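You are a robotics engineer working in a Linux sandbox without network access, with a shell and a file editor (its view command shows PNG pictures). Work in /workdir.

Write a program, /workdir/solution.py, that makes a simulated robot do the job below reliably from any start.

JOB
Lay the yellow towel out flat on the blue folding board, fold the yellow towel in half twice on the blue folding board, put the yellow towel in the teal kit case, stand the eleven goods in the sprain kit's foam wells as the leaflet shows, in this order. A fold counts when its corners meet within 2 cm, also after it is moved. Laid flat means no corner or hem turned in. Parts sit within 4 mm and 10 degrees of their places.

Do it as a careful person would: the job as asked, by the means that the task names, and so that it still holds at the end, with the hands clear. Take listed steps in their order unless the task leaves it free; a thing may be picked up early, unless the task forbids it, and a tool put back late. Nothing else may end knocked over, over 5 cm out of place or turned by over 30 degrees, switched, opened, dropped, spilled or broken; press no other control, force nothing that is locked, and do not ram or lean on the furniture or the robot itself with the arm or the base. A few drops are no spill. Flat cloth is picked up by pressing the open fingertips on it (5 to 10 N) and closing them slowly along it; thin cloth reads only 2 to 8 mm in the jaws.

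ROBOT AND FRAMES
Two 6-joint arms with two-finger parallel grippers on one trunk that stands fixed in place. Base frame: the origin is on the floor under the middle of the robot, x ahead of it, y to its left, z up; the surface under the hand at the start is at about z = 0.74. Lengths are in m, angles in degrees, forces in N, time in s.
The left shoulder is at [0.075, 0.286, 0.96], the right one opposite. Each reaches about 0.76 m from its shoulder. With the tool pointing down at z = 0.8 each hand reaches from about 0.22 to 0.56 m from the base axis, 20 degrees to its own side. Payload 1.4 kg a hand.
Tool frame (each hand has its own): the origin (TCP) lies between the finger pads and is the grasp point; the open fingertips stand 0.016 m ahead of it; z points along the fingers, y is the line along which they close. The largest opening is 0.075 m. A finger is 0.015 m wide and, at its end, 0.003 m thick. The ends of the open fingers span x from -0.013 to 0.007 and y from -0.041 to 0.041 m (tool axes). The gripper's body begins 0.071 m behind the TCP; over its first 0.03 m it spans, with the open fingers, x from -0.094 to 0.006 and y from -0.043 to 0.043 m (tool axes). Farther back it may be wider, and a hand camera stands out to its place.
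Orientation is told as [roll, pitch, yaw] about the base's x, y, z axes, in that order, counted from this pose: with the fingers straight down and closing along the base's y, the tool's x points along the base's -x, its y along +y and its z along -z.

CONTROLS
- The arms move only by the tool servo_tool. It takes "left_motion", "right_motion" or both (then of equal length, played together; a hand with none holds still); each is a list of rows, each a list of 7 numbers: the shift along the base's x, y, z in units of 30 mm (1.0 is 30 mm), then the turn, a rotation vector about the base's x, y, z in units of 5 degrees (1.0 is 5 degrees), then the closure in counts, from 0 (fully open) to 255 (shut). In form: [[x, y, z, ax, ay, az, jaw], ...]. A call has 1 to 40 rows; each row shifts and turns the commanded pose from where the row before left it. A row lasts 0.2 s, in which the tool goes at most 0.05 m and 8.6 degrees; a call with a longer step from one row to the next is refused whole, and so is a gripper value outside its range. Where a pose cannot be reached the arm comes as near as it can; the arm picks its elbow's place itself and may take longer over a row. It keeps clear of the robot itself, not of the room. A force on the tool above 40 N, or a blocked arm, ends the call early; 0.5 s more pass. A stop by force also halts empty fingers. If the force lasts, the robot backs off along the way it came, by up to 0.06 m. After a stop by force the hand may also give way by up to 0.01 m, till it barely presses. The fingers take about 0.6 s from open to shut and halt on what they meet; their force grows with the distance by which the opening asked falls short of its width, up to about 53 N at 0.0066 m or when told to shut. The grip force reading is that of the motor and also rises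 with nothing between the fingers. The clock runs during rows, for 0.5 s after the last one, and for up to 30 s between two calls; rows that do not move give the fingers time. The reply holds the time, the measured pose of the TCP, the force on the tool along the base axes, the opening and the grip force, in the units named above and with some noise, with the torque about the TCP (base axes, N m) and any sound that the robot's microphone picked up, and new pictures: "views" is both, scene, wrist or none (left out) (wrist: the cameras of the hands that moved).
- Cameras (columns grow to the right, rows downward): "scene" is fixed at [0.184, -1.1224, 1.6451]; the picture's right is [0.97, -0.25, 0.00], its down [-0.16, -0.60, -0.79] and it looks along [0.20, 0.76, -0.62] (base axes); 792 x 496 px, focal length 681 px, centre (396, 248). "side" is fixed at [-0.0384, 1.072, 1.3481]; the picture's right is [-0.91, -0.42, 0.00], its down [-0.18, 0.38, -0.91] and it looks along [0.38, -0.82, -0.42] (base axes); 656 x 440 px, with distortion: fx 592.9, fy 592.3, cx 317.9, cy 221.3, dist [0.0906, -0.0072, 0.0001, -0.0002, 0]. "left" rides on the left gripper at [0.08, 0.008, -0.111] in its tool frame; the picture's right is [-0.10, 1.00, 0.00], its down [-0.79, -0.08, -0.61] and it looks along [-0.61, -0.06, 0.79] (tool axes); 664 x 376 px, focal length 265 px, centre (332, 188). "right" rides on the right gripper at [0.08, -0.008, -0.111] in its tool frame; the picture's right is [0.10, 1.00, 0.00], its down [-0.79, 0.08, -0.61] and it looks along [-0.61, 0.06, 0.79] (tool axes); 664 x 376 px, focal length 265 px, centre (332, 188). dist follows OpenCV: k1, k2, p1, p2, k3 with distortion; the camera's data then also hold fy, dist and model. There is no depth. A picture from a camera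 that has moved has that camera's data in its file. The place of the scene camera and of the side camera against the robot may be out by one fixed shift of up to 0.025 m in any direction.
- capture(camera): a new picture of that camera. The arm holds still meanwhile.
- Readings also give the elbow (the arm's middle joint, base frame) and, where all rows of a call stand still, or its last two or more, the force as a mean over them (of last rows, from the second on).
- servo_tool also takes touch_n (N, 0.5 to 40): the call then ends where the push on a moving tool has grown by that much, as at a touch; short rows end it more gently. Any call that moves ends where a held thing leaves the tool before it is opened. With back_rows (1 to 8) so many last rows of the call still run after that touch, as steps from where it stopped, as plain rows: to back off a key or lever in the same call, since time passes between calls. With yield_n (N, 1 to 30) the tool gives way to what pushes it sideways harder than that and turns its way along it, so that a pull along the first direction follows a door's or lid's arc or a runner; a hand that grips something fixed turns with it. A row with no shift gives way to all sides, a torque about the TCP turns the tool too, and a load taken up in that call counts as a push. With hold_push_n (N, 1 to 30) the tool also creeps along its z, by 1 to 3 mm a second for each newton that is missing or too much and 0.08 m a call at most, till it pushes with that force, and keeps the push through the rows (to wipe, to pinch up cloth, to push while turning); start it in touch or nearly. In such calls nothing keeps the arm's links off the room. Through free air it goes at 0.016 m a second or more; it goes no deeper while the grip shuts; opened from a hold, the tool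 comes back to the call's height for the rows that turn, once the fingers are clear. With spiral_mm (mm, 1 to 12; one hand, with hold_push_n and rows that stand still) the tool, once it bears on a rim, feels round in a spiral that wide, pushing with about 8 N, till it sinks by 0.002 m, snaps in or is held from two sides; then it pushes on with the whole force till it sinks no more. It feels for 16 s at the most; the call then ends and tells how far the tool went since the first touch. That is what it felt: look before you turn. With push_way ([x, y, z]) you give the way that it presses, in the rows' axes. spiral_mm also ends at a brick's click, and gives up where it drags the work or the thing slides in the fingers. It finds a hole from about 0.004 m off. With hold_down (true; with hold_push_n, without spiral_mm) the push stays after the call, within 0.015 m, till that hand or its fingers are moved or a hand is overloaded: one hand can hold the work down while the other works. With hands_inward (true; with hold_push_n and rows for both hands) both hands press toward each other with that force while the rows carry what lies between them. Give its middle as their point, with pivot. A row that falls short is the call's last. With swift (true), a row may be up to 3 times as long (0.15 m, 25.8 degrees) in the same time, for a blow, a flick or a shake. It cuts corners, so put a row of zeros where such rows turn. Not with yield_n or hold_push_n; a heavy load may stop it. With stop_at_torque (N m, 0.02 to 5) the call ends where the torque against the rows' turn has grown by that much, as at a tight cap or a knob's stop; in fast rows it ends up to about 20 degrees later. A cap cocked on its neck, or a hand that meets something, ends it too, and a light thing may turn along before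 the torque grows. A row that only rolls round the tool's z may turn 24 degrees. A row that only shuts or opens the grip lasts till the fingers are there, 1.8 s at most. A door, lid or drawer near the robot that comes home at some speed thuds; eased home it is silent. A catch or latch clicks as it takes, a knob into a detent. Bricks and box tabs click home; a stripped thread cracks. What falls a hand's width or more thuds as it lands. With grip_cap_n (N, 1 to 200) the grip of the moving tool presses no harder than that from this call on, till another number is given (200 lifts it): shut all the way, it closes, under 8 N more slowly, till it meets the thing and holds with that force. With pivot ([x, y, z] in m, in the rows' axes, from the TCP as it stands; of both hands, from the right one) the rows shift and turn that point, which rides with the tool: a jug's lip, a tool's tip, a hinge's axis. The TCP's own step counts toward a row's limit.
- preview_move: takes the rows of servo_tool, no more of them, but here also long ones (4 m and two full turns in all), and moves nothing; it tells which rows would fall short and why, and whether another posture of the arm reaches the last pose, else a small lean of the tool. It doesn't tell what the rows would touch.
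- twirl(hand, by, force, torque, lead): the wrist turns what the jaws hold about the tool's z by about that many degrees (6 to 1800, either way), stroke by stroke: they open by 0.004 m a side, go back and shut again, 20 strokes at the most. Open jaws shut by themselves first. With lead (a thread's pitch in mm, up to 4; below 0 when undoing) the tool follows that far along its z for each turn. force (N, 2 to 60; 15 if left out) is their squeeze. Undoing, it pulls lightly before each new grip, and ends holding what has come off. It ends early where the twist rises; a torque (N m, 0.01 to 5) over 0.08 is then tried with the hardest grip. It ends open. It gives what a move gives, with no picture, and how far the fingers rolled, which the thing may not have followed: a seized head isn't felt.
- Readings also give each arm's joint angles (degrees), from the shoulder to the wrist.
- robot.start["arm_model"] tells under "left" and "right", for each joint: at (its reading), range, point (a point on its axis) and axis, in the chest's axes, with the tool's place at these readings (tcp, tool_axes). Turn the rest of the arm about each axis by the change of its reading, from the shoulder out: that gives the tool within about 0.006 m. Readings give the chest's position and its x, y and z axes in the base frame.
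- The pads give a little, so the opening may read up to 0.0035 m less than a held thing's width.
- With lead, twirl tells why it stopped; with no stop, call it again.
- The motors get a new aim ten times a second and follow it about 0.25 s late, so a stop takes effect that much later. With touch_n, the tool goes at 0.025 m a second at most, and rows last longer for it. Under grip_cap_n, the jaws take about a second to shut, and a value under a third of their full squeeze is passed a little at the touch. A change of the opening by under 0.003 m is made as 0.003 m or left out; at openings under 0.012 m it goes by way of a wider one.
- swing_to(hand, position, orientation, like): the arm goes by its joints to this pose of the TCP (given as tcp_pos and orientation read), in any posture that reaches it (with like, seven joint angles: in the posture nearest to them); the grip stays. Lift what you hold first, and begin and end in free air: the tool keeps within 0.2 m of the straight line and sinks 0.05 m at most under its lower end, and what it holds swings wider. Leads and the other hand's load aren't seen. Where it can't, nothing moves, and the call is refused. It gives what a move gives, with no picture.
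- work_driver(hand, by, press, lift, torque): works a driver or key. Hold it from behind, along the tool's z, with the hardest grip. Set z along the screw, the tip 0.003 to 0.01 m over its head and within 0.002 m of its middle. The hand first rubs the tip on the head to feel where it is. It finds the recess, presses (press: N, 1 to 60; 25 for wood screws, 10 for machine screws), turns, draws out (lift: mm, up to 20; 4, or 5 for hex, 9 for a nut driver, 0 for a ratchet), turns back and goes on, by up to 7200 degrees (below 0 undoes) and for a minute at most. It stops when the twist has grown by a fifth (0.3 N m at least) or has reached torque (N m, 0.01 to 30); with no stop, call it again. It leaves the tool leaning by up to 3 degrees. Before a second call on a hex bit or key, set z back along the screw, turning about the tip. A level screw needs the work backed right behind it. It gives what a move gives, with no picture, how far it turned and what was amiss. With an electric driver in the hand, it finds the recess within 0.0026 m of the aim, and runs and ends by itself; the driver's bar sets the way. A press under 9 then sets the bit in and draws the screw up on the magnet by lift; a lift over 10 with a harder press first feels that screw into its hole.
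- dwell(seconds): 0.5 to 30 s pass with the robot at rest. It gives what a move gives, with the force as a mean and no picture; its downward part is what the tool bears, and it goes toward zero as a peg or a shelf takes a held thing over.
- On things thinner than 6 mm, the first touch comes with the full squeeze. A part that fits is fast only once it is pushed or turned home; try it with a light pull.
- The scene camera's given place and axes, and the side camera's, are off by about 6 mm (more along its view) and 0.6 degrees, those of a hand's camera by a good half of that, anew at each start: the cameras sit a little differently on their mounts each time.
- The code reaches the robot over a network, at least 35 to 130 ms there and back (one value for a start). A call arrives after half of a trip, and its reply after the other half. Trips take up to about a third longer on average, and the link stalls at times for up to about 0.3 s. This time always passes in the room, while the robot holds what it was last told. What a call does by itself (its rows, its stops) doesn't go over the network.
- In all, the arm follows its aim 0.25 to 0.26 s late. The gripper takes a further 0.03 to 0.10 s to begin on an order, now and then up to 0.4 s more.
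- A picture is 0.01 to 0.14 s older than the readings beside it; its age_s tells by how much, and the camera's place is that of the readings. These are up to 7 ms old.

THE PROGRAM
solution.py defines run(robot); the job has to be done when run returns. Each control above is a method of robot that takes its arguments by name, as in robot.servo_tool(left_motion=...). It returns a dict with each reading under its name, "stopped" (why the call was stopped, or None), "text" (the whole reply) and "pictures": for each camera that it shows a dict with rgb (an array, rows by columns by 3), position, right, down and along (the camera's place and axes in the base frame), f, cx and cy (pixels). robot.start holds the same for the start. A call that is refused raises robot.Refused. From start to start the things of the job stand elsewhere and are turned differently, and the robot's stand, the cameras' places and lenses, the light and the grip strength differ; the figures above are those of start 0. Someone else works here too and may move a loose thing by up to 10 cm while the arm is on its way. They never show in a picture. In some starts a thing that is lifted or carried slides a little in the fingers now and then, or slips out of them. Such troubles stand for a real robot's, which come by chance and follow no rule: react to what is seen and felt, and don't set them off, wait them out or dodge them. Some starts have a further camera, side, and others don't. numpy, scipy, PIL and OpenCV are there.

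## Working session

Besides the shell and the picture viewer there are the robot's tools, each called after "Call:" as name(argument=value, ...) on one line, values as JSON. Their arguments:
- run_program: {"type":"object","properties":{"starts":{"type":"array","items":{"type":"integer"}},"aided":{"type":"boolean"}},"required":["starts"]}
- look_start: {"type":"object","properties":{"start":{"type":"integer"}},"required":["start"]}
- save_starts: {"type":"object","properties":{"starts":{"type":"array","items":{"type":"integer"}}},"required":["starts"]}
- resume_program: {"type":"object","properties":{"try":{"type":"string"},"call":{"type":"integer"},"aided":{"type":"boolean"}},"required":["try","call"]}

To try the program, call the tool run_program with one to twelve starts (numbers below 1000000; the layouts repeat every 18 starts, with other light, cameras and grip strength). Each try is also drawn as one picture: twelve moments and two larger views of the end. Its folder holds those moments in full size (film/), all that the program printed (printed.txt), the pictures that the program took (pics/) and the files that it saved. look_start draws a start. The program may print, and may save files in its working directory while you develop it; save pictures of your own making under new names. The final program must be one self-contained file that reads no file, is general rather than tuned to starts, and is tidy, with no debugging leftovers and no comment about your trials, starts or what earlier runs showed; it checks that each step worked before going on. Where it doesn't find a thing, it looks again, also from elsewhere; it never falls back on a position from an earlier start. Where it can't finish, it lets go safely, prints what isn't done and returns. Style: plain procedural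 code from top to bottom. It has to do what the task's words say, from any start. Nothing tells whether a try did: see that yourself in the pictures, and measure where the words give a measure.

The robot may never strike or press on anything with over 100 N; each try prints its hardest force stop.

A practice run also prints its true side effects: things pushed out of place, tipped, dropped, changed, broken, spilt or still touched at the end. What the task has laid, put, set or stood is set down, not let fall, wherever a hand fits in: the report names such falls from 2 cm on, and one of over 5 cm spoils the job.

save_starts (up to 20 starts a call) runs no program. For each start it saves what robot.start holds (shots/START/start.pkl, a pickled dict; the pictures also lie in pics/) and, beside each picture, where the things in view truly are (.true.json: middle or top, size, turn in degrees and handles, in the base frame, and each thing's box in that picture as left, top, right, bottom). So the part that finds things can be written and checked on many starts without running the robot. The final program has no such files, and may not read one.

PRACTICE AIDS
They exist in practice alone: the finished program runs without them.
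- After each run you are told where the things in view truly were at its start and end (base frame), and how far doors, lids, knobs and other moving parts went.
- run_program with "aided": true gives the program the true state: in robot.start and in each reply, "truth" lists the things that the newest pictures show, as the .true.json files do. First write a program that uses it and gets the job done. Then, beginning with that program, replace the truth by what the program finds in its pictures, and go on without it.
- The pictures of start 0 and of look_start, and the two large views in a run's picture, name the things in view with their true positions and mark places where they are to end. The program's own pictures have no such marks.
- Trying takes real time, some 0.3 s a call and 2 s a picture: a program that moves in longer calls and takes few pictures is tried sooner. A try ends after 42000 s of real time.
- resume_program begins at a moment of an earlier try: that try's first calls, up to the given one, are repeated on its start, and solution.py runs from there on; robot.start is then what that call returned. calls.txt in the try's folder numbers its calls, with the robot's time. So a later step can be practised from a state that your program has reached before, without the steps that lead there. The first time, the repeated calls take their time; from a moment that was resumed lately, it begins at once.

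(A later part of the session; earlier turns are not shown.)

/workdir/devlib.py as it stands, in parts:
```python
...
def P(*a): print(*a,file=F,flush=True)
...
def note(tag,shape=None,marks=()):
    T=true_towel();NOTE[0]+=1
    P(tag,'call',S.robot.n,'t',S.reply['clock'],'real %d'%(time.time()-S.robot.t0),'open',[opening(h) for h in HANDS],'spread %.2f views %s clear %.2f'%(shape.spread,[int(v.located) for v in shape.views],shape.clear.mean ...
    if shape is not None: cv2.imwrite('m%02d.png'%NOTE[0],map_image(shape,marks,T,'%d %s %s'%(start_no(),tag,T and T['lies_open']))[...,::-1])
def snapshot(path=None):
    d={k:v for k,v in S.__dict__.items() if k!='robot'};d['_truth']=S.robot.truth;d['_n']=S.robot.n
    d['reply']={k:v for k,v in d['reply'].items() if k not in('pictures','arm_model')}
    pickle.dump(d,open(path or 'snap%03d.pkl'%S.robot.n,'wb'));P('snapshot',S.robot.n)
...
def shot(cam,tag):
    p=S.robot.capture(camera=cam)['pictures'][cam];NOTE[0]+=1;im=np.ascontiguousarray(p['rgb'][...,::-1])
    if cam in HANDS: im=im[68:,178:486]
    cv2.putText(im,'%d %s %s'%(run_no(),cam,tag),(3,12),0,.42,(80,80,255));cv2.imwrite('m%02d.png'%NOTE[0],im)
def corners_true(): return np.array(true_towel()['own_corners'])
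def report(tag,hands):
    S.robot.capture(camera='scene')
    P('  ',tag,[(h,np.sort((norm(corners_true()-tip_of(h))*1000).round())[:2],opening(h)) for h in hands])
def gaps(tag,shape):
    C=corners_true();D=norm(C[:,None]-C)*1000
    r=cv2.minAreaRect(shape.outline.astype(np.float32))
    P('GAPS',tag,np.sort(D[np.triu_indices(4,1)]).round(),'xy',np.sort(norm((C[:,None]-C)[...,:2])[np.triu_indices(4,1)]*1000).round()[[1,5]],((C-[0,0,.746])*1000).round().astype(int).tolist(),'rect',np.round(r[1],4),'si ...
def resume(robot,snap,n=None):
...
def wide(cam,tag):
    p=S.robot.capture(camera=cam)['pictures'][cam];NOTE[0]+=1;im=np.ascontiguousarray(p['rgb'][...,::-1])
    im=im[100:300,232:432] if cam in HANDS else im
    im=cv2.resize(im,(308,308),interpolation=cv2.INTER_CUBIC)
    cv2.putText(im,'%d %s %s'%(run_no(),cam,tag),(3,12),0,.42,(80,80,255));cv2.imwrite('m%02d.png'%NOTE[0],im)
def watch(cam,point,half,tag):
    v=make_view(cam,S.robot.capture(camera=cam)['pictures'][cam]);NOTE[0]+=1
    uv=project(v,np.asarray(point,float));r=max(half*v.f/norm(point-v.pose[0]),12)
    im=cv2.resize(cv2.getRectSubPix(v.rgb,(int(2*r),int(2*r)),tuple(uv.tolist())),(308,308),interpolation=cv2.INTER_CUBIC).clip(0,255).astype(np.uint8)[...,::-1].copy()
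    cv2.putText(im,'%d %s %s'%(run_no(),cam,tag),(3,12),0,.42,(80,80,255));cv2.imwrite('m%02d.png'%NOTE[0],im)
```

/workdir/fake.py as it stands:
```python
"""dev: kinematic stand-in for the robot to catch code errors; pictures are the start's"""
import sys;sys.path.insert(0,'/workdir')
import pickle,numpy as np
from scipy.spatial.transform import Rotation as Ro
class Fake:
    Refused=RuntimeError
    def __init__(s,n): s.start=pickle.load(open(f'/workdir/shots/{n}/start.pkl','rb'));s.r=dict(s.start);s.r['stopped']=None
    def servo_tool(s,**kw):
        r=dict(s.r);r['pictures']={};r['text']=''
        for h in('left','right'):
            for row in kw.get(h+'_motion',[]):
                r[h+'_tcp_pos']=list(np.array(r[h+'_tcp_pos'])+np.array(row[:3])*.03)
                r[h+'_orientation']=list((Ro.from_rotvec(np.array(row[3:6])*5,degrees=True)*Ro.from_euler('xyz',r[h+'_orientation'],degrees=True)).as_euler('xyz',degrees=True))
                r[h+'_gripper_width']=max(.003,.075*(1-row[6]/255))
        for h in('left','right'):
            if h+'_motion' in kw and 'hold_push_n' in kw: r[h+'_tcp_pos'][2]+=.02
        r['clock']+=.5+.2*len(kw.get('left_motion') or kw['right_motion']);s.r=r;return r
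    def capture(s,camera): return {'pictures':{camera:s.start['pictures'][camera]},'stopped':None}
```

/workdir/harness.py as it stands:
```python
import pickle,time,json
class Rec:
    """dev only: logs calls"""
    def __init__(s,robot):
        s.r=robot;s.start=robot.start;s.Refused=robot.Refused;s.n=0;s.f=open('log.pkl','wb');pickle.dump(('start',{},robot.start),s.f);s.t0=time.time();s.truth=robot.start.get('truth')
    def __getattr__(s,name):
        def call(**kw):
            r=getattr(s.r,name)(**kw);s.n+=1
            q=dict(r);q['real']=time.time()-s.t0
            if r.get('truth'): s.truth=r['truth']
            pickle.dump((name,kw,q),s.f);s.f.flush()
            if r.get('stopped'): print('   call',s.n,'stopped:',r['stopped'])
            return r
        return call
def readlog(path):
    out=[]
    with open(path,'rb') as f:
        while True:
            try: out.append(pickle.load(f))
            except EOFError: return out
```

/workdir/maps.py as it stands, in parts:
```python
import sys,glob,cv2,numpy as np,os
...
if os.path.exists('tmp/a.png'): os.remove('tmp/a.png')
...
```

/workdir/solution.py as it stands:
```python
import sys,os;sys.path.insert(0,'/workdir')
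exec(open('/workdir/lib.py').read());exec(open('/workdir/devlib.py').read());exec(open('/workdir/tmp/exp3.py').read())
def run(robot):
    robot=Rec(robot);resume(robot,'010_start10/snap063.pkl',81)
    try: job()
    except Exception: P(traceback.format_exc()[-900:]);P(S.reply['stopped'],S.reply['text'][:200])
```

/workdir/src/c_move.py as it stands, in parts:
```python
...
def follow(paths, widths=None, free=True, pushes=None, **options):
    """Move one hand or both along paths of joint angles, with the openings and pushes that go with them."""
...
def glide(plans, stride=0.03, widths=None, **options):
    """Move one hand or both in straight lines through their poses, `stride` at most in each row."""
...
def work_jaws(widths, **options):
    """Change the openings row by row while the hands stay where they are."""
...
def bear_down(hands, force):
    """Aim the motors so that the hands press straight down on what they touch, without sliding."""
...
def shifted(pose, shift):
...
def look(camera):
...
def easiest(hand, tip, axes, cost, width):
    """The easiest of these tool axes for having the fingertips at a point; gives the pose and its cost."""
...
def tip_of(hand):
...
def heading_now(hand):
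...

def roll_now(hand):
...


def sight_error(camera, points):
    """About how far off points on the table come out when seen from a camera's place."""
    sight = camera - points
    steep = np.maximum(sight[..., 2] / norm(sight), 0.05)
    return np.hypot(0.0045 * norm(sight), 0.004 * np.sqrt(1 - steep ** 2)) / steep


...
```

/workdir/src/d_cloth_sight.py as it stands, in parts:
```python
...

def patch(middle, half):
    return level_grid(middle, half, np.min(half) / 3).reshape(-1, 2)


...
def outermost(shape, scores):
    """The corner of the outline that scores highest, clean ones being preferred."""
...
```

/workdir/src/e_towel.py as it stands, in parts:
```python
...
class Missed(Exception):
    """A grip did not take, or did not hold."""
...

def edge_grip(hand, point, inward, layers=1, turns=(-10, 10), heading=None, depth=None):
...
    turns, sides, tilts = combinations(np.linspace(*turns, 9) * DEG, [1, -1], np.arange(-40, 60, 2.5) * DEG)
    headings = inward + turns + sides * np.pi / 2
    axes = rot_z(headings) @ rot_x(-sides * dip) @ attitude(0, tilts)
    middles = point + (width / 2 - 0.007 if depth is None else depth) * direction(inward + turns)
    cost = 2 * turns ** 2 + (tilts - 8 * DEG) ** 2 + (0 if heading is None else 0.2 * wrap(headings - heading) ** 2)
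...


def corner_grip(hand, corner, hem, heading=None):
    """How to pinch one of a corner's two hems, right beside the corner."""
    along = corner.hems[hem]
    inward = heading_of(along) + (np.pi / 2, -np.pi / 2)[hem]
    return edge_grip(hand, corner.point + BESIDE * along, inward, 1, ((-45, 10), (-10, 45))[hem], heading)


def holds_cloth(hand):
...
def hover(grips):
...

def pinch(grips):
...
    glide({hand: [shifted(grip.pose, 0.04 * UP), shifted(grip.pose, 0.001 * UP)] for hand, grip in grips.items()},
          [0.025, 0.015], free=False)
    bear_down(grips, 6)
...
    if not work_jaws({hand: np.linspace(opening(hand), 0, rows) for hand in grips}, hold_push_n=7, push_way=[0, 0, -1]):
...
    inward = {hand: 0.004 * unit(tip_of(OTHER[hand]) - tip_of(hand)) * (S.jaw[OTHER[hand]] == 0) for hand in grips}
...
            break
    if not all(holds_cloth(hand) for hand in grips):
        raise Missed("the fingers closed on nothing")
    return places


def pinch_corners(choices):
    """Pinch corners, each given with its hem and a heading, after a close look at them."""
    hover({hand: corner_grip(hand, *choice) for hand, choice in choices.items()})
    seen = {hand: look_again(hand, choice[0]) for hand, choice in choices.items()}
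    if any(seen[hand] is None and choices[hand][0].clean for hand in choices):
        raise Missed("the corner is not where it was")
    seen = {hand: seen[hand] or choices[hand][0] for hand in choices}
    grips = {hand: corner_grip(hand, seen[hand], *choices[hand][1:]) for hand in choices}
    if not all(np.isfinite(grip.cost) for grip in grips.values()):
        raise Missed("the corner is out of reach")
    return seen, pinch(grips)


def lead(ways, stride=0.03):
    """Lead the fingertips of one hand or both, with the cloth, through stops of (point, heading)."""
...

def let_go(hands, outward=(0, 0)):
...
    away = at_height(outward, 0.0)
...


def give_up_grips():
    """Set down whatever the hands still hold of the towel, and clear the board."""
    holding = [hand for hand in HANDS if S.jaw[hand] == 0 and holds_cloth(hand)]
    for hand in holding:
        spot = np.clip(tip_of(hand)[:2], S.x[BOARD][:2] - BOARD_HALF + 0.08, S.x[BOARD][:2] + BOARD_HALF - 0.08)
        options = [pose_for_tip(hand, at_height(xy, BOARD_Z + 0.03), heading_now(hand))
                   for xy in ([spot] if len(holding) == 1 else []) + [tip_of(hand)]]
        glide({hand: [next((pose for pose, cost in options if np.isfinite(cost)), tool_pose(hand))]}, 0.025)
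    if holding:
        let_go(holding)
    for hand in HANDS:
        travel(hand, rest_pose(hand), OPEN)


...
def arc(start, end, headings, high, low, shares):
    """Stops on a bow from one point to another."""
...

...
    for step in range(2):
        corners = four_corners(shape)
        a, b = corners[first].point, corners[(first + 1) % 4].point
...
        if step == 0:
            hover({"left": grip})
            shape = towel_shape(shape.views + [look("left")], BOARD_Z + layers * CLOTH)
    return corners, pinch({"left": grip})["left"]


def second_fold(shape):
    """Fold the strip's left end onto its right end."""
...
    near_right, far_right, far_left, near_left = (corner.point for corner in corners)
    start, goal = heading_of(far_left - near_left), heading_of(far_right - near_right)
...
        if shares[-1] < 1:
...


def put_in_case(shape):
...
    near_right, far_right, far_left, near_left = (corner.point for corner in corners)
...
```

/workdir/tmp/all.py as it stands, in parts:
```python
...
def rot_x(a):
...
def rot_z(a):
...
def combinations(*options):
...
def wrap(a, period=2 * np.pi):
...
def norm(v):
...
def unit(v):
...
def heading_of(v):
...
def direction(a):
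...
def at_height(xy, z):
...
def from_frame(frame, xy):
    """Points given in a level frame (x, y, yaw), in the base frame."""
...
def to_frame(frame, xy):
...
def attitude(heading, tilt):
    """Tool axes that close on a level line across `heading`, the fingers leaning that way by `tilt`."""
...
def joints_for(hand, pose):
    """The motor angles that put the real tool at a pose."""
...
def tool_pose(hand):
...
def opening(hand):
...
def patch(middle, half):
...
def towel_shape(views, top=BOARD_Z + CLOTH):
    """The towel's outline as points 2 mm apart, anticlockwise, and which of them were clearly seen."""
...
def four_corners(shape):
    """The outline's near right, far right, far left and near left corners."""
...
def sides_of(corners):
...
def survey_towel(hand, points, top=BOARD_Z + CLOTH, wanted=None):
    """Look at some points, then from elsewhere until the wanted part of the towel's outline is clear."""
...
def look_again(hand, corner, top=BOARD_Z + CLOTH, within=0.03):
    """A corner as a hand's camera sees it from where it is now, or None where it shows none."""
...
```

```bash
cd /workdir; cut -c1-220 runs/012_start10/dev.txt runs/013_start10/dev.txt; python3 maps.py - 0.9 5 012 013
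```

```text
roll  down [-3.153  0.466  0.496] [3.7, 1.3, 9.7] z [ 0.174 -0.205 -0.963]
  slid [-0.269  6.905  0.561] 0.019 [ 0.187 -0.429 -0.884]
  shut [0.562 3.097 3.665] 0.007
  up 0.007 [[42.0, 8.0, -7.0], [46.0, 23.0, -1.0]]
top  down [-3.84   0.225 -1.761] [0.3, -0.5, 3.3] z [ 0.087  0.    -0.996]
  shut [-3.93   9.617 -4.116] 0.0082
  up 0.0077 [[47.0, -27.0, -8.0], [52.0, -24.0, 5.0]]
fixed  down [-3.523  0.313  0.58 ] [-0.5, -0.5, 9.2] z [ 0.185 -0.264 -0.947]
  shut [-3.951 -2.695  2.712] 0.0064
  up 0.0059 [[43.0, 10.0, -4.0], [45.0, 24.0, 7.0]]
across  down [-5.785 -0.798 -1.413] [-1.0, 1.0, 5.6] z [ 0.     0.087 -0.996]
  shut [-8.397 -0.885 -1.5  ] 0.0146
  up 0.0083 [[23.0, -12.0, -32.0], [19.0, -8.0, -40.0]]
```

View /workdir/tmp/a.png

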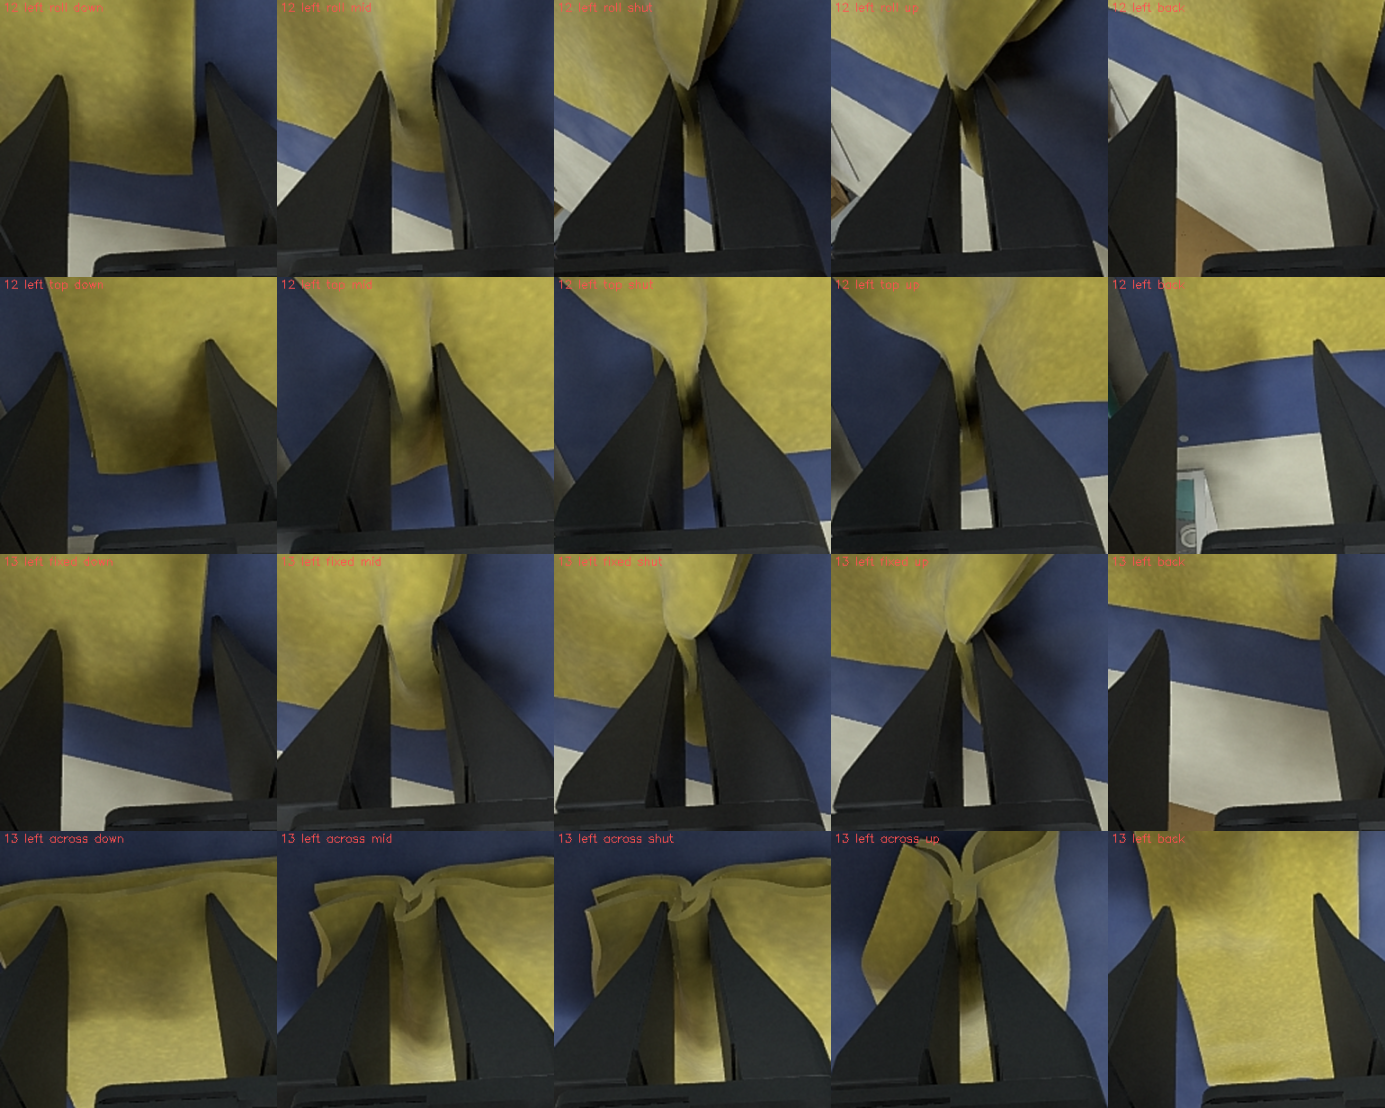

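```bash
cd /workdir
python3 - <<'EOF'
p='/workdir/src/e_towel.py';s=open(p).read()
a=s.index('def edge_grip');b=s.index('def corner_grip')
s=s[:a]+'''def edge_grip(hand, point, inward, layers=1, turns=(-10, 10), heading=None, depth=None):
    """How to pinch the cloth at its edge: one finger on it and the other just outside, or both at a depth."""
    width = 0.028 + 0.011 * layers
    dip = np.arcsin(0.0052 * layers / width) if depth is None else 0.0
    turns, sides, tilts = combinations(np.linspace(*turns, 9) * DEG, [1, -1], np.arange(-40, 60, 2.5) * DEG)
    headings = inward + turns + sides * np.pi / 2
    axes = rot_z(headings) @ rot_x(-sides * dip) @ attitude(0, tilts)
    middles = point + (width / 2 - 0.007 if depth is None else depth) * direction(inward + turns)
    cost = 2 * turns ** 2 + (tilts - 8 * DEG) ** 2 + (0 if heading is None else 0.2 * wrap(headings - heading) ** 2)
    pose, cost = easiest(hand, at_height(middles, BOARD_Z + 0.003 * layers), axes, cost, width)
    inner = FINGERTIPS + [0, width / 2 * np.sign(pose[1][:2, 1] @ direction(inward)), 0]
    return SimpleNamespace(pose=pose, cost=cost, width=width, pin=inner if depth is None else FINGERTIPS)


'''+s[b:]
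a=s.index('def pinch(grips)');b=s.index('def pinch_corners')
s=s[:a]+'''def pinch(grips):
    """Press the open fingertips on the cloth, close them slowly and lift a little; tells which spots they hold."""
    glide({hand: [shifted(grip.pose, 0.04 * UP), shifted(grip.pose, 0.001 * UP)] for hand, grip in grips.items()},
          [0.025, 0.015], free=False)
    bear_down(grips, 6)
    places = {hand: (tool_pose(hand)[0] + tool_pose(hand)[1] @ grip.pin)[:2] for hand, grip in grips.items()}
    rows = int(max(grip.width for grip in grips.values()) / 0.0048)
    if not work_jaws({hand: np.linspace(opening(hand), 0, rows) for hand in grips}, hold_push_n=7, push_way=-UP):
        work_jaws({hand: np.zeros(2) for hand in grips}, free=False)
    inward = {hand: 0.004 * unit(tip_of(OTHER[hand]) - tip_of(hand)) * (S.jaw[OTHER[hand]] == 0) for hand in grips}
    for hand in grips:
        inward[hand] += 0.6 * at_height(places[hand] - tip_of(hand)[:2], 0.0)
    for _ in range(2):
        if glide({hand: [shifted(tool_pose(hand), 0.035 * UP + inward[hand])] for hand in grips}, 0.015):
            break
    if not all(holds_cloth(hand) for hand in grips):
        raise Missed("the fingers closed on nothing")
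    return places


'''.replace('push_way=-UP','push_way=[0, 0, -1]')+s[b:]
a=s.index('def let_go');b=s.index('def give_up_grips')
s=s[:a]+'''def let_go(hands, outward=(0, 0)):
    """Open the fingers and draw them off the cloth, brushing its hem outward."""
    away = at_height(outward, 0.0)
    start = {hand: (tool_pose(hand), max(opening(hand), 0.004)) for hand in hands}
    steps = np.array([(0, 0, 0.008), (0.15, 0.001, 0.016), (0.35, 0.002, 0.024), (0.6, 0.005, 0.03),
                      (0.85, 0.012, 0.03), (1, 0.025, 0.03), (1, 0.045, 0.03), (1, 0.07, 0.03), (1, 0.085, 0.03)])
    follow({hand: [joints_for(hand, shifted(pose, share * away + z * UP)) for share, z, _ in steps]
            for hand, (pose, _) in start.items()}, {hand: width + steps[:, 2] for hand, (_, width) in start.items()})


'''+s[b:]
a=s.index('def pinch_side')
s=s[:a]+'''def pinch_side(shape, first, beside, layers):
    """Pinch all layers on the side that follows one of the four corners, some way from that corner."""
    for step in range(2):
        corners = four_corners(shape)
        a, b = corners[first].point, corners[(first + 1) % 4].point
        grip = edge_grip("left", a + beside * unit(b - a), heading_of(b - a) + np.pi / 2, layers, (-15, 15))
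        if step == 0:
            hover({"left": grip})
            shape = towel_shape(shape.views + [look("left")], BOARD_Z + layers * CLOTH)
    return corners, pinch({"left": grip})["left"]


def second_fold(shape):
    """Fold the strip's left end onto its right end."""
    corners, place = pinch_side(shape, 2, K.beside2, 2)
    report("fold2", ["left"]); wide("left", "fold2")
    near_right, far_right, far_left, near_left = (corner.point for corner in corners)
    start, goal = heading_of(far_left - near_left), heading_of(far_right - near_right)
    along, depth = to_frame(np.r_[far_left, start], place)
    headings, roll = (heading_now("left"), heading_now("left") + goal - start), roll_now("left")
    for shares in ((0.15, 0.32, 0.5), (0.7, 0.87, 0.96, 1)):
        end = from_frame(np.r_[far_right, goal], [along + K.along2, -depth + K.short2])
        stops = arc(place, end, headings, 0.075, K.low2, shares)
        lead({"left": [(*stop, roll - share * (roll + np.sign(roll) * K.roll2)) for stop, share in zip(stops, shares)]}, 0.02)
        if shares[-1] < 1:
            far_right = (look_again("left", corners[1], BOARD_Z + 2 * CLOTH, 0.045) or corners[1]).point
            P("goal", corners[1].point, far_right, along, depth, corners_true().tolist()); shot("left", "mid")
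    P("end", end, tip_of("left")); wide("left", "end2")
    let_go(["left"], K.brush * direction(goal - np.pi / 2))


def put_in_case(shape):
    """Carry the folded towel by its crease and lay it in the case's bay."""
    corners, place = pinch_side(shape, 2, K.beside3, K.layers3)
    report("carry", ["left"]); wide("left", "carry")
    near_right, far_right, far_left, near_left = (corner.point for corner in corners)
    start, yaw = heading_of(far_left - near_left), S.x[CASE][2]
    along, length = to_frame(np.r_[far_right, start], place)
    wide_, deep = sides_of(corners)[[1, 3]].mean(), sides_of(corners)[[0, 2]].mean()
    end = from_frame(S.x[CASE], BAY_MIDDLE + [deep / 2 + along, length - wide_ / 2 + 0.005])
    before, after, roll = heading_now("left"), heading_now("left") + wrap(yaw - start), roll_now("left")
    back, way = direction(start - np.pi / 2), direction(yaw + np.pi / 2)
    hang = length + 0.012
    stops = [(place + 0.25 * length * back, 0.65 * hang, before, roll / 2), (place + 0.7 * length * back, hang, before, 0),
             (place + 0.8 * length * back, hang + 0.045, before, 0), (end - (length + 0.022) * way, hang + 0.045, after, 0),
             (end - (length + 0.022) * way, hang + 0.012, after, 0)]
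    lead({"left": [(at_height(xy, BOARD_Z + z), *rest) for xy, z, *rest in stops]}, [0.02, 0.02, 0.02, 0.025, 0.015])
    shot("left", "hang"); P("  hang", length, opening("left"), ((corners_true() - tip_of("left")) * 1000).round().tolist())
    stops = [(end - (length - 0.02) * way, hang - 0.025, after, 0), (end - 0.3 * length * way, 0.45 * hang, after, roll / 2),
             (end, K.low3, after, roll)]
    lead({"left": [(at_height(xy, BOARD_Z + z), *rest) for xy, z, *rest in stops]}, 0.015)
    shot("left", "laid"); P("  laid", ((corners_true() - tip_of("left")) * 1000).round().tolist())
    let_go(["left"], 0.012 * way)


K = SimpleNamespace(beside2=0.045, along2=0.0, short2=0.0, low2=0.02, roll2=25 * DEG, brush=0.035, beside3=0.06, layers3=3.5, low3=0.018)
'''
open(p,'w').write(s)
p='/workdir/src/c_move.py';s=open(p).read()
s=s.replace('''def sight_error(''','''def roll_now(hand):
    return np.arcsin(tool_pose(hand)[1][2, 1])


def sight_error(''')
open(p,'w').write(s)
p='/workdir/devlib.py';s=open(p).read()
s=s.replace("""    P('GAPS',tag,np.sort(D[np.triu_indices(4,1)]).round(),""","""    P('GAPS',tag,np.sort(D[np.triu_indices(4,1)]).round(),'xy',np.sort(norm((C[:,None]-C)[...,:2])[np.triu_indices(4,1)]*1000).round()[[1,5]],((C-[0,0,.746])*1000).round().astype(int).tolist(),""")
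open(p,'w').write(s)
EOF
cat > tmp/exp3.py <<'EOF'
def job():
    mid=np.array([.41,.315])
    shape=survey_towel('left',patch(mid+[.065,0],(.08,.16)),BOARD_Z+2*CLOTH);gaps('1',shape)
    second_fold(shape)
    shape=survey_towel('left',patch(mid+[.065,-.075],.085),BOARD_Z+4*CLOTH);note('fold2',shape);gaps('2',shape);snapshot();watch('left',corners_true().mean(0)+[-.05,.05,0],.11,'packet')
    put_in_case(shape)
    shape=survey_towel('left',patch(from_frame(S.x[CASE],BAY_MIDDLE),.1),BOARD_Z+4*CLOTH);note('bay',shape);gaps('3',shape);watch('left',corners_true().mean(0)+[-.05,.05,0],.11,'packet')
EOF
sed -i 's/exp2.py/exp3.py/' solution.py; sed -i "s/'fold2' in M/'second_fold' in M/; s/M\['fold2'\]/M['second_fold']/g" tmp/dry2.py; python3 tmp/dry2.py
```

```text
246.19999999999993 GAPS 1 [0. 0. 0. 0. 0. 0.] xy [0. 0.] [[0, 0, -746], [0, 0, -746], [0, 0, -746], [0, 0, -746]] rect [0.138 0.289] sides [0.136 0.289 0.138 0
   fold2 [('left', array([1013., 1013.]), 0.003)]
goal [0.542 0.178] [0.543 0.171] -0.07321447999058281 -0.054073177505932615 [[0.0, 0.0, 0.0], [0.0, 0.0, 0.0], [0.0, 0.0, 0.0], [0.0, 0.0, 0
end [0.467 0.221] [0.464 0.223 0.753]
fold2 call 96 t 212.39999999999998 real 1 open [0.075, 0.075] spread 0.24 views [1, 1] clear 1.00 (0, [[0.0, 0.0, 0.0], [0.0, 0.0, 0.0], [0.
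GAPS 2 [0. 0. 0. 0. 0. 0.] xy [0. 0.] [[0, 0, -746], [0, 0, -746], [0, 0, -746], [0, 0, -746]] rect [0.137 0.141] sides [0.136 0.139 0.135 0
snapshot 96
   carry [('left', array([967., 967.]), 0.003)]
  hang 0.07218446871423648 0.003 [[-372.0, 75.0, -830.0], [-372.0, 75.0, -830.0], [-372.0, 75.0, -830.0], [-372.0, 75.0, -830.0]]
  laid [[-375.0, -23.0, -767.0], [-375.0, -23.0, -767.0], [-375.0, -23.0, -767.0], [-375.0, -23.0, -767.0]]
bay call 113 t 246.19999999999993 real 4 open [0.075, 0.075] spread 0.23 views [1, 1, 1, 1] clear 1.00 (0, [[0.0, 0.0, 0.0], [0.0, 0.0, 0.0]
GAPS 3 [0. 0. 0. 0. 0. 0.] xy [0. 0.] [[0, 0, -746], [0, 0, -746], [0, 0, -746], [0, 0, -746]] rect [0.14  0.134] sides [0.129 0.14  0.128 0
```

Call:
resume_program(try="010_start10", call=81, aided=true)

```text
start 10: the program ran to its end; ended at 290 s after 37 calls; force stops 0; side effects: none; picture: runs/014_start10/film.png
truly, at the start (base frame, m): yellow towel middle [0.434, 0.375, 0.764], its own corners [[0.446, 0.458, 0.749], [0.378, 0.359, 0.748], [0.427, 0.231, 0.765], [0.513, 0.412, 0.75]], 40% lying open; blue folding board top [0.455, 0.35, 0.746], turned -90.0 degrees; teal kit case top [0.391, 0.009, 0.744], turned -92.0 degrees; teal kit case middle [0.453, 0.007, 0.752], turned -92.0 degrees; beige crepe bandage middle [0.329, -0.176, 0.765], turned -111.0 degrees; beige crepe bandage middle [0.737, -0.314, 0.765], turned -101.0 degrees; blue spray can middle [0.495, -0.386, 0.785], turned 24.0 degrees; green balm jar middle [0.537, -0.314, 0.76], turned -156.0 degrees; white strapping roll middle [0.42, -0.219, 0.752], turned -122.0 degrees; white strapping roll middle [0.343, -0.346, 0.752], turned 118.0 degrees; red plaster box middle [0.573, -0.155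, 0.767], turned -109.0 degrees; pink saline vial middle [0.486, -0.174, 0.766], turned -161.0 degrees; pink saline vial middle [0.58, -0.253, 0.766], turned -77.0 degrees; pink saline vial middle [0.398, -0.281, 0.766], turned -13.0 degrees; pink saline vial middle [0.597, -0.301, 0.766], turned 36.0 degrees
truly, at the end (base frame, m): yellow towel middle [0.389, -0.008, 0.761], its own corners [[0.465, -0.068, 0.753], [0.435, -0.086, 0.762], [0.439, -0.06, 0.764], [0.457, -0.047, 0.749]], 24% lying open; blue folding board top [0.455, 0.35, 0.746], turned -90.0 degrees; teal kit case top [0.391, 0.009, 0.744], turned -92.0 degrees; teal kit case middle [0.453, 0.007, 0.752], turned -92.0 degrees; beige crepe bandage middle [0.329, -0.176, 0.765], turned -111.0 degrees; beige crepe bandage middle [0.737, -0.314, 0.765], turned -101.0 degrees; blue spray can middle [0.495, -0.386, 0.785], turned 24.0 degrees; green balm jar middle [0.537, -0.314, 0.76], turned -156.0 degrees; white strapping roll middle [0.42, -0.219, 0.752], turned -122.0 degrees; white strapping roll middle [0.343, -0.346, 0.752], turned 118.0 degrees; red plaster box middle [0.573, -0.155, 0.767], turned -109.0 degrees; pink saline vial middle [0.486, -0.174, 0.766], turned -161.0 degrees; pink saline vial middle [0.58, -0.253, 0.766], turned -77.0 degrees; pink saline vial middle [0.398, -0.281, 0.766], turned -13.0 degrees; pink saline vial middle [0.597, -0.301, 0.766], turned 36.0 degrees; leaflet middle [0.771, -0.051, 0.873], turned -91.0 degrees
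```

```bash
cd /workdir; cut -c1-250 runs/014_start10/dev.txt; python3 maps.py - 1 5 014
```

```text
GAPS 1 [  8.  10. 288. 291. 291. 294.] xy [  6. 294.] [[556, 174, 16], [556, 465, 13], [551, 462, 5], [554, 171, 9]] rect [0.145 0.299] sides [0.138 0.293 0.138 0.301]
   fold2 [('left', array([35., 42.]), 0.005)]
goal [0.564 0.174] [0.562 0.18 ] -0.05130175628245459 -0.04522506829015496 [[0.558, 0.182, 0.762], [0.55, 0.33, 0.858], [0.546, 0.324, 0.847], [0.555, 0.178, 0.755]]
end [0.509 0.222] [0.502 0.224 0.766]
fold2 call 101 t 258.1 real 197 open [0.0746, 0.075] spread 0.26 views [1, 1] clear 1.00 (0.27, [[0.561, 0.182, 0.758], [0.549, 0.182, 0.771], [0.539, 0.207, 0.777], [0.557, 0.177, 0.753]])
GAPS 2 [ 8. 18. 20. 28. 38. 42.] xy [ 9. 35.] [[561, 182, 12], [549, 182, 25], [539, 207, 31], [557, 177, 7]] rect [0.158 0.139] sides [0.136 0.153 0.14  0.154]
snapshot 101
   carry [('left', array([ 85., 113.]), 0.0098)]
  hang 0.09516989161415362 0.0095 [[79.0, -19.0, -99.0], [64.0, -44.0, -92.0], [58.0, -44.0, -56.0], [66.0, 33.0, -115.0]]
  laid [[71.0, -92.0, -10.0], [40.0, -108.0, -0.0], [42.0, -78.0, 4.0], [63.0, -71.0, -13.0]]
bay call 117 t 289.3 real 584 open [0.0745, 0.075] spread 0.24 views [1] clear 1.00 (0.24, [[0.465, -0.068, 0.753], [0.435, -0.086, 0.762], [0.439, -0.06, 0.764], [0.457, -0.047, 0.749]])
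GAPS 3 [23. 26. 27. 29. 36. 47.] xy [22. 45.] [[465, -68, 7], [435, -86, 16], [439, -60, 18], [457, -47, 3]] rect [0.156 0.151] sides [0.121 0.124 0.12  0.144]
```

View /workdir/tmp/a.png

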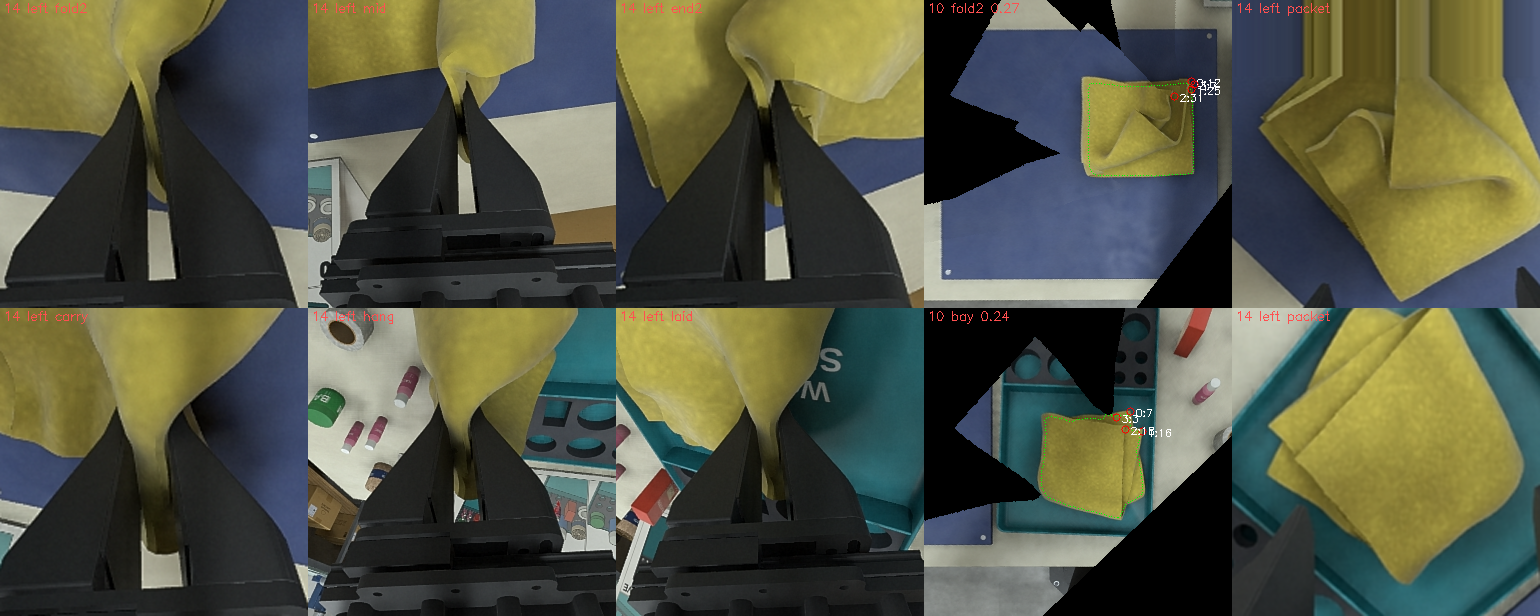

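```bash
cd /workdir
python3 - <<'EOF'
from harness import *
import numpy as np,cv2
L=readlog('/workdir/runs/014_start10/log.pkl')
ims=[(i,r['pictures']['left']['rgb']) for i,(n,kw,r) in enumerate(L) if n=='capture' and 'left' in r['pictures']]
print([i for i,_ in ims])
sel=[ims[k][1] for k in (3,5,6,7)] if 0 else [im for i,im in ims][2:8]
cv2.imwrite('/workdir/tmp/a.png',np.vstack([np.hstack(sel[i:i+2]) for i in (0,2,4)])[...,::-1])
EOF
```

```text
[2, 4, 10, 12, 13, 15, 18, 20, 21, 23, 29, 31, 33, 36, 37]
```

View /workdir/tmp/a.png

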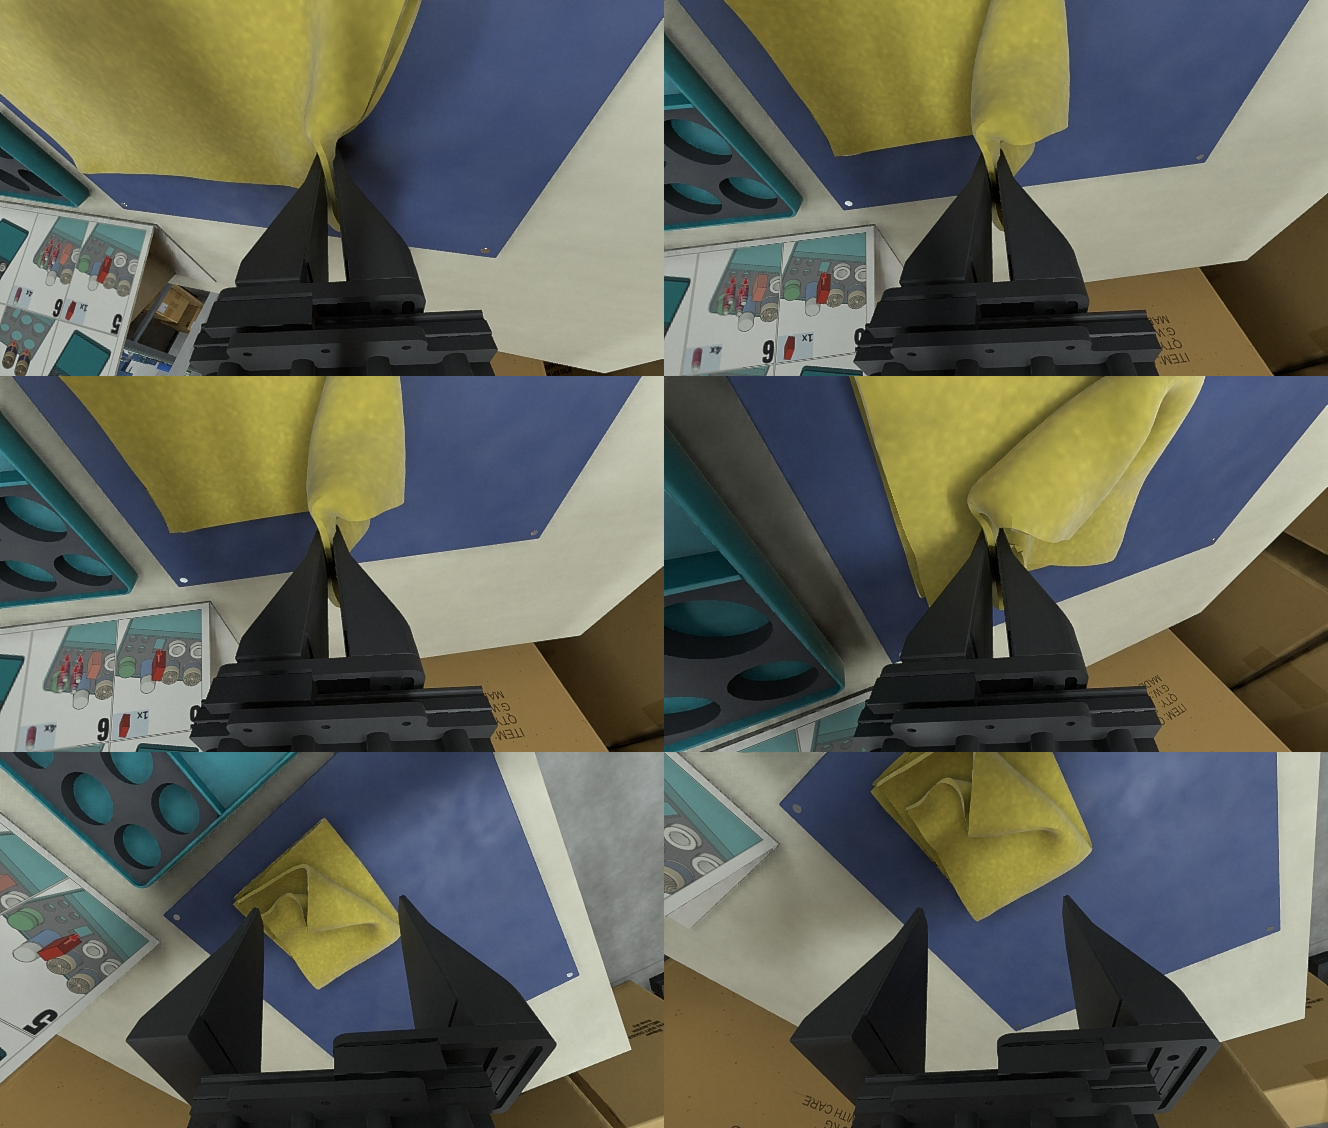

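```bash
cd /workdir; python3 - <<'EOF'
p='/workdir/src/e_towel.py';s=open(p).read()
a=s.index('def pinch_side')
s=s[:a]+'''def pinch_left_side(shape, beside, layers):
    """Pinch all layers on the left side, some way from the far corner.

    Gives the corners, and the pose in which the fingers shut in the frame of that corner and that side."""
    for step in range(2):
        corners = four_corners(shape)
        far, near = corners[2].point, corners[3].point
        grip = edge_grip("left", far + beside * unit(near - far), heading_of(near - far) + np.pi / 2, layers, (-10, 10))
        if step == 0:
            hover({"left": grip})
            shape = towel_shape(shape.views + [look("left")], top_of(layers))
    pinch({"left": grip})
    frame = np.r_[far, heading_of(far - near)]
    return corners, SimpleNamespace(place=to_frame(frame, grip.shut[0]), heading=grip.shut[1] - frame[2], roll=grip.shut[2])


def lead_left(frame, hold, stops, stride):
    """Lead the left hand through stops of (way to the right, height, share of the first roll) from its place in a frame."""
    lead({"left": [(at_height(from_frame(frame, hold.place - [0, right]), BOARD_Z + z), frame[2] + hold.heading,
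                    share * hold.roll) for right, z, share in stops]}, stride)


def second_fold(shape):
    """Lift the strip by its left end, lay its other half down toward the right, and bring the end back over it."""
    corners, hold = pinch_left_side(shape, K.beside2, 2)
    report("fold2", ["left"]); wide("left", "fold2")
    length = sides_of(corners)[[1, 3]].mean()
    hang, half = length - 0.03, length / 2
    frame = np.r_[corners[2].point[0], S.x[BOARD][1] + half / 2, 0]
    lead_left(frame, hold, [(0.02, 0.5 * hang, 0.5), (-0.03, hang + 0.03, 0), (-0.075, hang + 0.03, 0), (-0.05, hang, 0),
                            (0.015, hang - 0.04, 0), (half - 0.005, hang - half, 0)], [0.025, 0.03, 0.02, 0.015, 0.015, 0.02])
    shape = towel_shape([look("left")], top_of(2))
    far = outermost(shape, shape.outline @ direction(55 * DEG))
    note("free end", shape, [far.point]); shot("left", "mid")
    frame = np.r_[far.point, (wrap(heading_of(far.hems[0]) - np.pi) + wrap(heading_of(far.hems[1]) + np.pi / 2)) / 2]
    P("frame", frame, hold, far.clean)
    hold.place = hold.place + K.off2
    reach = half - 0.03
    lead_left(frame, hold, [(reach * 0.75, reach * 0.9, 0.3), (reach * 0.35, reach * 0.65, 0.6), (0.012, 0.045, 1), (0, K.low2, 1)], 0.015)
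    P("end", from_frame(frame, hold.place), tip_of("left")); shot("left", "end2")
    let_go(["left"], K.brush * direction(frame[2] + np.pi / 2))


def put_in_case(shape):
    """Carry the folded towel by its hems, near its four corners, and lay it in the case's bay."""
    corners, hold = pinch_left_side(shape, K.beside3, K.layers3)
    report("carry", ["left"]); wide("left", "carry")
    deep, length = sides_of(corners).reshape(2, 2).mean(0)
    hang = length - 0.02
    frame = np.r_[corners[2].point, heading_of(corners[2].point - corners[3].point)]
    lead_left(frame, hold, [(0.3 * hang, 0.7 * hang, 0.5), (0.7 * hang, hang + 0.01, 0), (0.8 * hang, hang + 0.05, 0)], 0.02)
    frame = np.r_[from_frame(S.x[CASE], BAY_MIDDLE + [deep / 2, length / 2 + 0.005]), S.x[CASE][2]]
    lead_left(frame, hold, [(hang + 0.015, hang + 0.05, 0), (hang + 0.015, hang + 0.015, 0)], [0.025, 0.015])
    shot("left", "hang"); P("  hang", length, hold, opening("left"), ((corners_true() - tip_of("left")) * 1000).round().tolist())
    lead_left(frame, hold, [(hang - 0.025, hang - 0.02, 0), (0.3 * hang, 0.5 * hang, 0.5), (0.01, 0.04, 1), (0, K.low3, 1)], 0.015)
    shot("left", "laid"); P("  laid", ((corners_true() - tip_of("left")) * 1000).round().tolist())
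    let_go(["left"], K.brush * direction(frame[2] + np.pi / 2))


K = SimpleNamespace(beside2=0.055, off2=np.array([0.0, 0.0]), low2=0.02, brush=0.015, beside3=0.045, layers3=4, low3=0.016)
'''
s=s.replace('''    inward = {hand: 0.004 * unit(tip_of(OTHER''','''    for hand, grip in grips.items():
        grip.shut = tip_of(hand), heading_now(hand), roll_now(hand)
    inward = {hand: 0.004 * unit(tip_of(OTHER''')
open(p,'w').write(s)
p='/workdir/src/d_cloth_sight.py';s=open(p).read()
s=s.replace('''def patch(middle, half):''','''def top_of(layers):
    return BOARD_Z + min(0.0065 * layers - 0.0015, 0.02)


def patch(middle, half):''')
open(p,'w').write(s)
EOF
cat > tmp/exp3.py <<'EOF'
def job():
    mid=np.array([.41,.315])
    shape=survey_towel('left',patch(mid+[.065,0],(.08,.16)),top_of(2));gaps('1',shape)
    second_fold(shape)
    shape=survey_towel('left',patch([mid[0]+.065,S.x[BOARD][1]],.085),top_of(4));note('fold2',shape);gaps('2',shape);snapshot();watch('left',corners_true().mean(0)+[-.05,-.05,0],.11,'packet')
    put_in_case(shape)
    shape=survey_towel('left',patch(from_frame(S.x[CASE],BAY_MIDDLE),.1),top_of(4));note('bay',shape);gaps('3',shape);watch('left',corners_true().mean(0)+[-.05,-.05,0],.11,'packet')
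EOF
python3 tmp/dry2.py
```

```text
257.79999999999995 GAPS 1 [0. 0. 0. 0. 0. 0.] xy [0. 0.] [[0, 0, -746], [0, 0, -746], [0, 0, -746], [0, 0, -746]] rect [0.135 0.286] sides [0.133 0.285 0.134 0
   fold2 [('left', array([1008., 1008.]), 0.003)]
free end call 90 t 207.2 real 1 open [0.003, 0.075] spread 0.43 views [1] clear 0.62 (0, [[0.0, 0.0, 0.0], [0.0, 0.0, 0.0], [0.0, 0.0, 0.0],
frame [0.539 0.452 0.   ] namespace(place=array([-0.083, -0.03 ]), heading=np.float64(0.03474833362254621), roll=np.float64(-0.2321764808734
end [0.456 0.422] [0.461 0.431 0.764]
fold2 call 97 t 220.49999999999997 real 3 open [0.075, 0.075] spread 0.22 views [1, 1, 1] clear 1.00 (0, [[0.0, 0.0, 0.0], [0.0, 0.0, 0.0], 
GAPS 2 [0. 0. 0. 0. 0. 0.] xy [0. 0.] [[0, 0, -746], [0, 0, -746], [0, 0, -746], [0, 0, -746]] rect [0.141 0.137] sides [0.133 0.135 0.132 0
snapshot 97
   carry [('left', array([973., 973.]), 0.003)]
  hang 0.13358626444868293 namespace(place=array([-0.065, -0.028]), heading=np.float64(0.00709116900120578), roll=np.float64(-0.270629314178
  laid [[-377.0, -62.0, -752.0], [-377.0, -62.0, -752.0], [-377.0, -62.0, -752.0], [-377.0, -62.0, -752.0]]
bay call 115 t 257.79999999999995 real 6 open [0.075, 0.075] spread 0.21 views [1, 1, 1, 1] clear 1.00 (0, [[0.0, 0.0, 0.0], [0.0, 0.0, 0.0]
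GAPS 3 [0. 0. 0. 0. 0. 0.] xy [0. 0.] [[0, 0, -746], [0, 0, -746], [0, 0, -746], [0, 0, -746]] rect [0.128 0.138] sides [0.123 0.137 0.12  0
```

Call:
resume_program(try="010_start10", call=81, aided=true)

```text
start 10: the program ran to its end; ended at 307 s after 40 calls; force stops 0; side effects: none; picture: runs/015_start10/film.png
truly, at the start (base frame, m): yellow towel middle [0.434, 0.375, 0.764], its own corners [[0.446, 0.458, 0.749], [0.378, 0.359, 0.748], [0.427, 0.231, 0.765], [0.513, 0.412, 0.75]], 40% lying open; blue folding board top [0.455, 0.35, 0.746], turned -90.0 degrees; teal kit case top [0.391, 0.009, 0.744], turned -92.0 degrees; teal kit case middle [0.453, 0.007, 0.752], turned -92.0 degrees; beige crepe bandage middle [0.329, -0.176, 0.765], turned -111.0 degrees; beige crepe bandage middle [0.737, -0.314, 0.765], turned -101.0 degrees; blue spray can middle [0.495, -0.386, 0.785], turned 24.0 degrees; green balm jar middle [0.537, -0.314, 0.76], turned -156.0 degrees; white strapping roll middle [0.42, -0.219, 0.752], turned -122.0 degrees; white strapping roll middle [0.343, -0.346, 0.752], turned 118.0 degrees; red plaster box middle [0.573, -0.155, 0.767], turned -109.0 degrees; pink saline vial middle [0.486, -0.174, 0.766], turned -161.0 degrees; pink saline vial middle [0.58, -0.253, 0.766], turned -77.0 degrees; pink saline vial middle [0.398, -0.281, 0.766], turned -13.0 degrees; pink saline vial middle [0.597, -0.301, 0.766], turned 36.0 degrees
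truly, at the end (base frame, m): yellow towel middle [0.398, 0.018, 0.761], its own corners [[0.473, 0.086, 0.747], [0.481, 0.095, 0.747], [0.462, 0.074, 0.753], [0.393, 0.103, 0.754]], 26% lying open; blue folding board top [0.455, 0.35, 0.746], turned -90.0 degrees; teal kit case top [0.391, 0.009, 0.744], turned -92.0 degrees; teal kit case middle [0.453, 0.007, 0.752], turned -92.0 degrees; beige crepe bandage middle [0.329, -0.176, 0.765], turned -111.0 degrees; beige crepe bandage middle [0.737, -0.314, 0.765], turned -101.0 degrees; blue spray can middle [0.495, -0.386, 0.785], turned 24.0 degrees; green balm jar middle [0.537, -0.314, 0.76], turned -156.0 degrees; white strapping roll middle [0.42, -0.219, 0.752], turned -122.0 degrees; white strapping roll middle [0.343, -0.346, 0.752], turned 118.0 degrees; red plaster box middle [0.573, -0.155, 0.767], turned -109.0 degrees; pink saline vial middle [0.486, -0.174, 0.766], turned -161.0 degrees; pink saline vial middle [0.58, -0.253, 0.766], turned -77.0 degrees; pink saline vial middle [0.398, -0.281, 0.766], turned -13.0 degrees; pink saline vial middle [0.597, -0.301, 0.766], turned 36.0 degrees; leaflet middle [0.771, -0.051, 0.873], turned -91.0 degrees
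```

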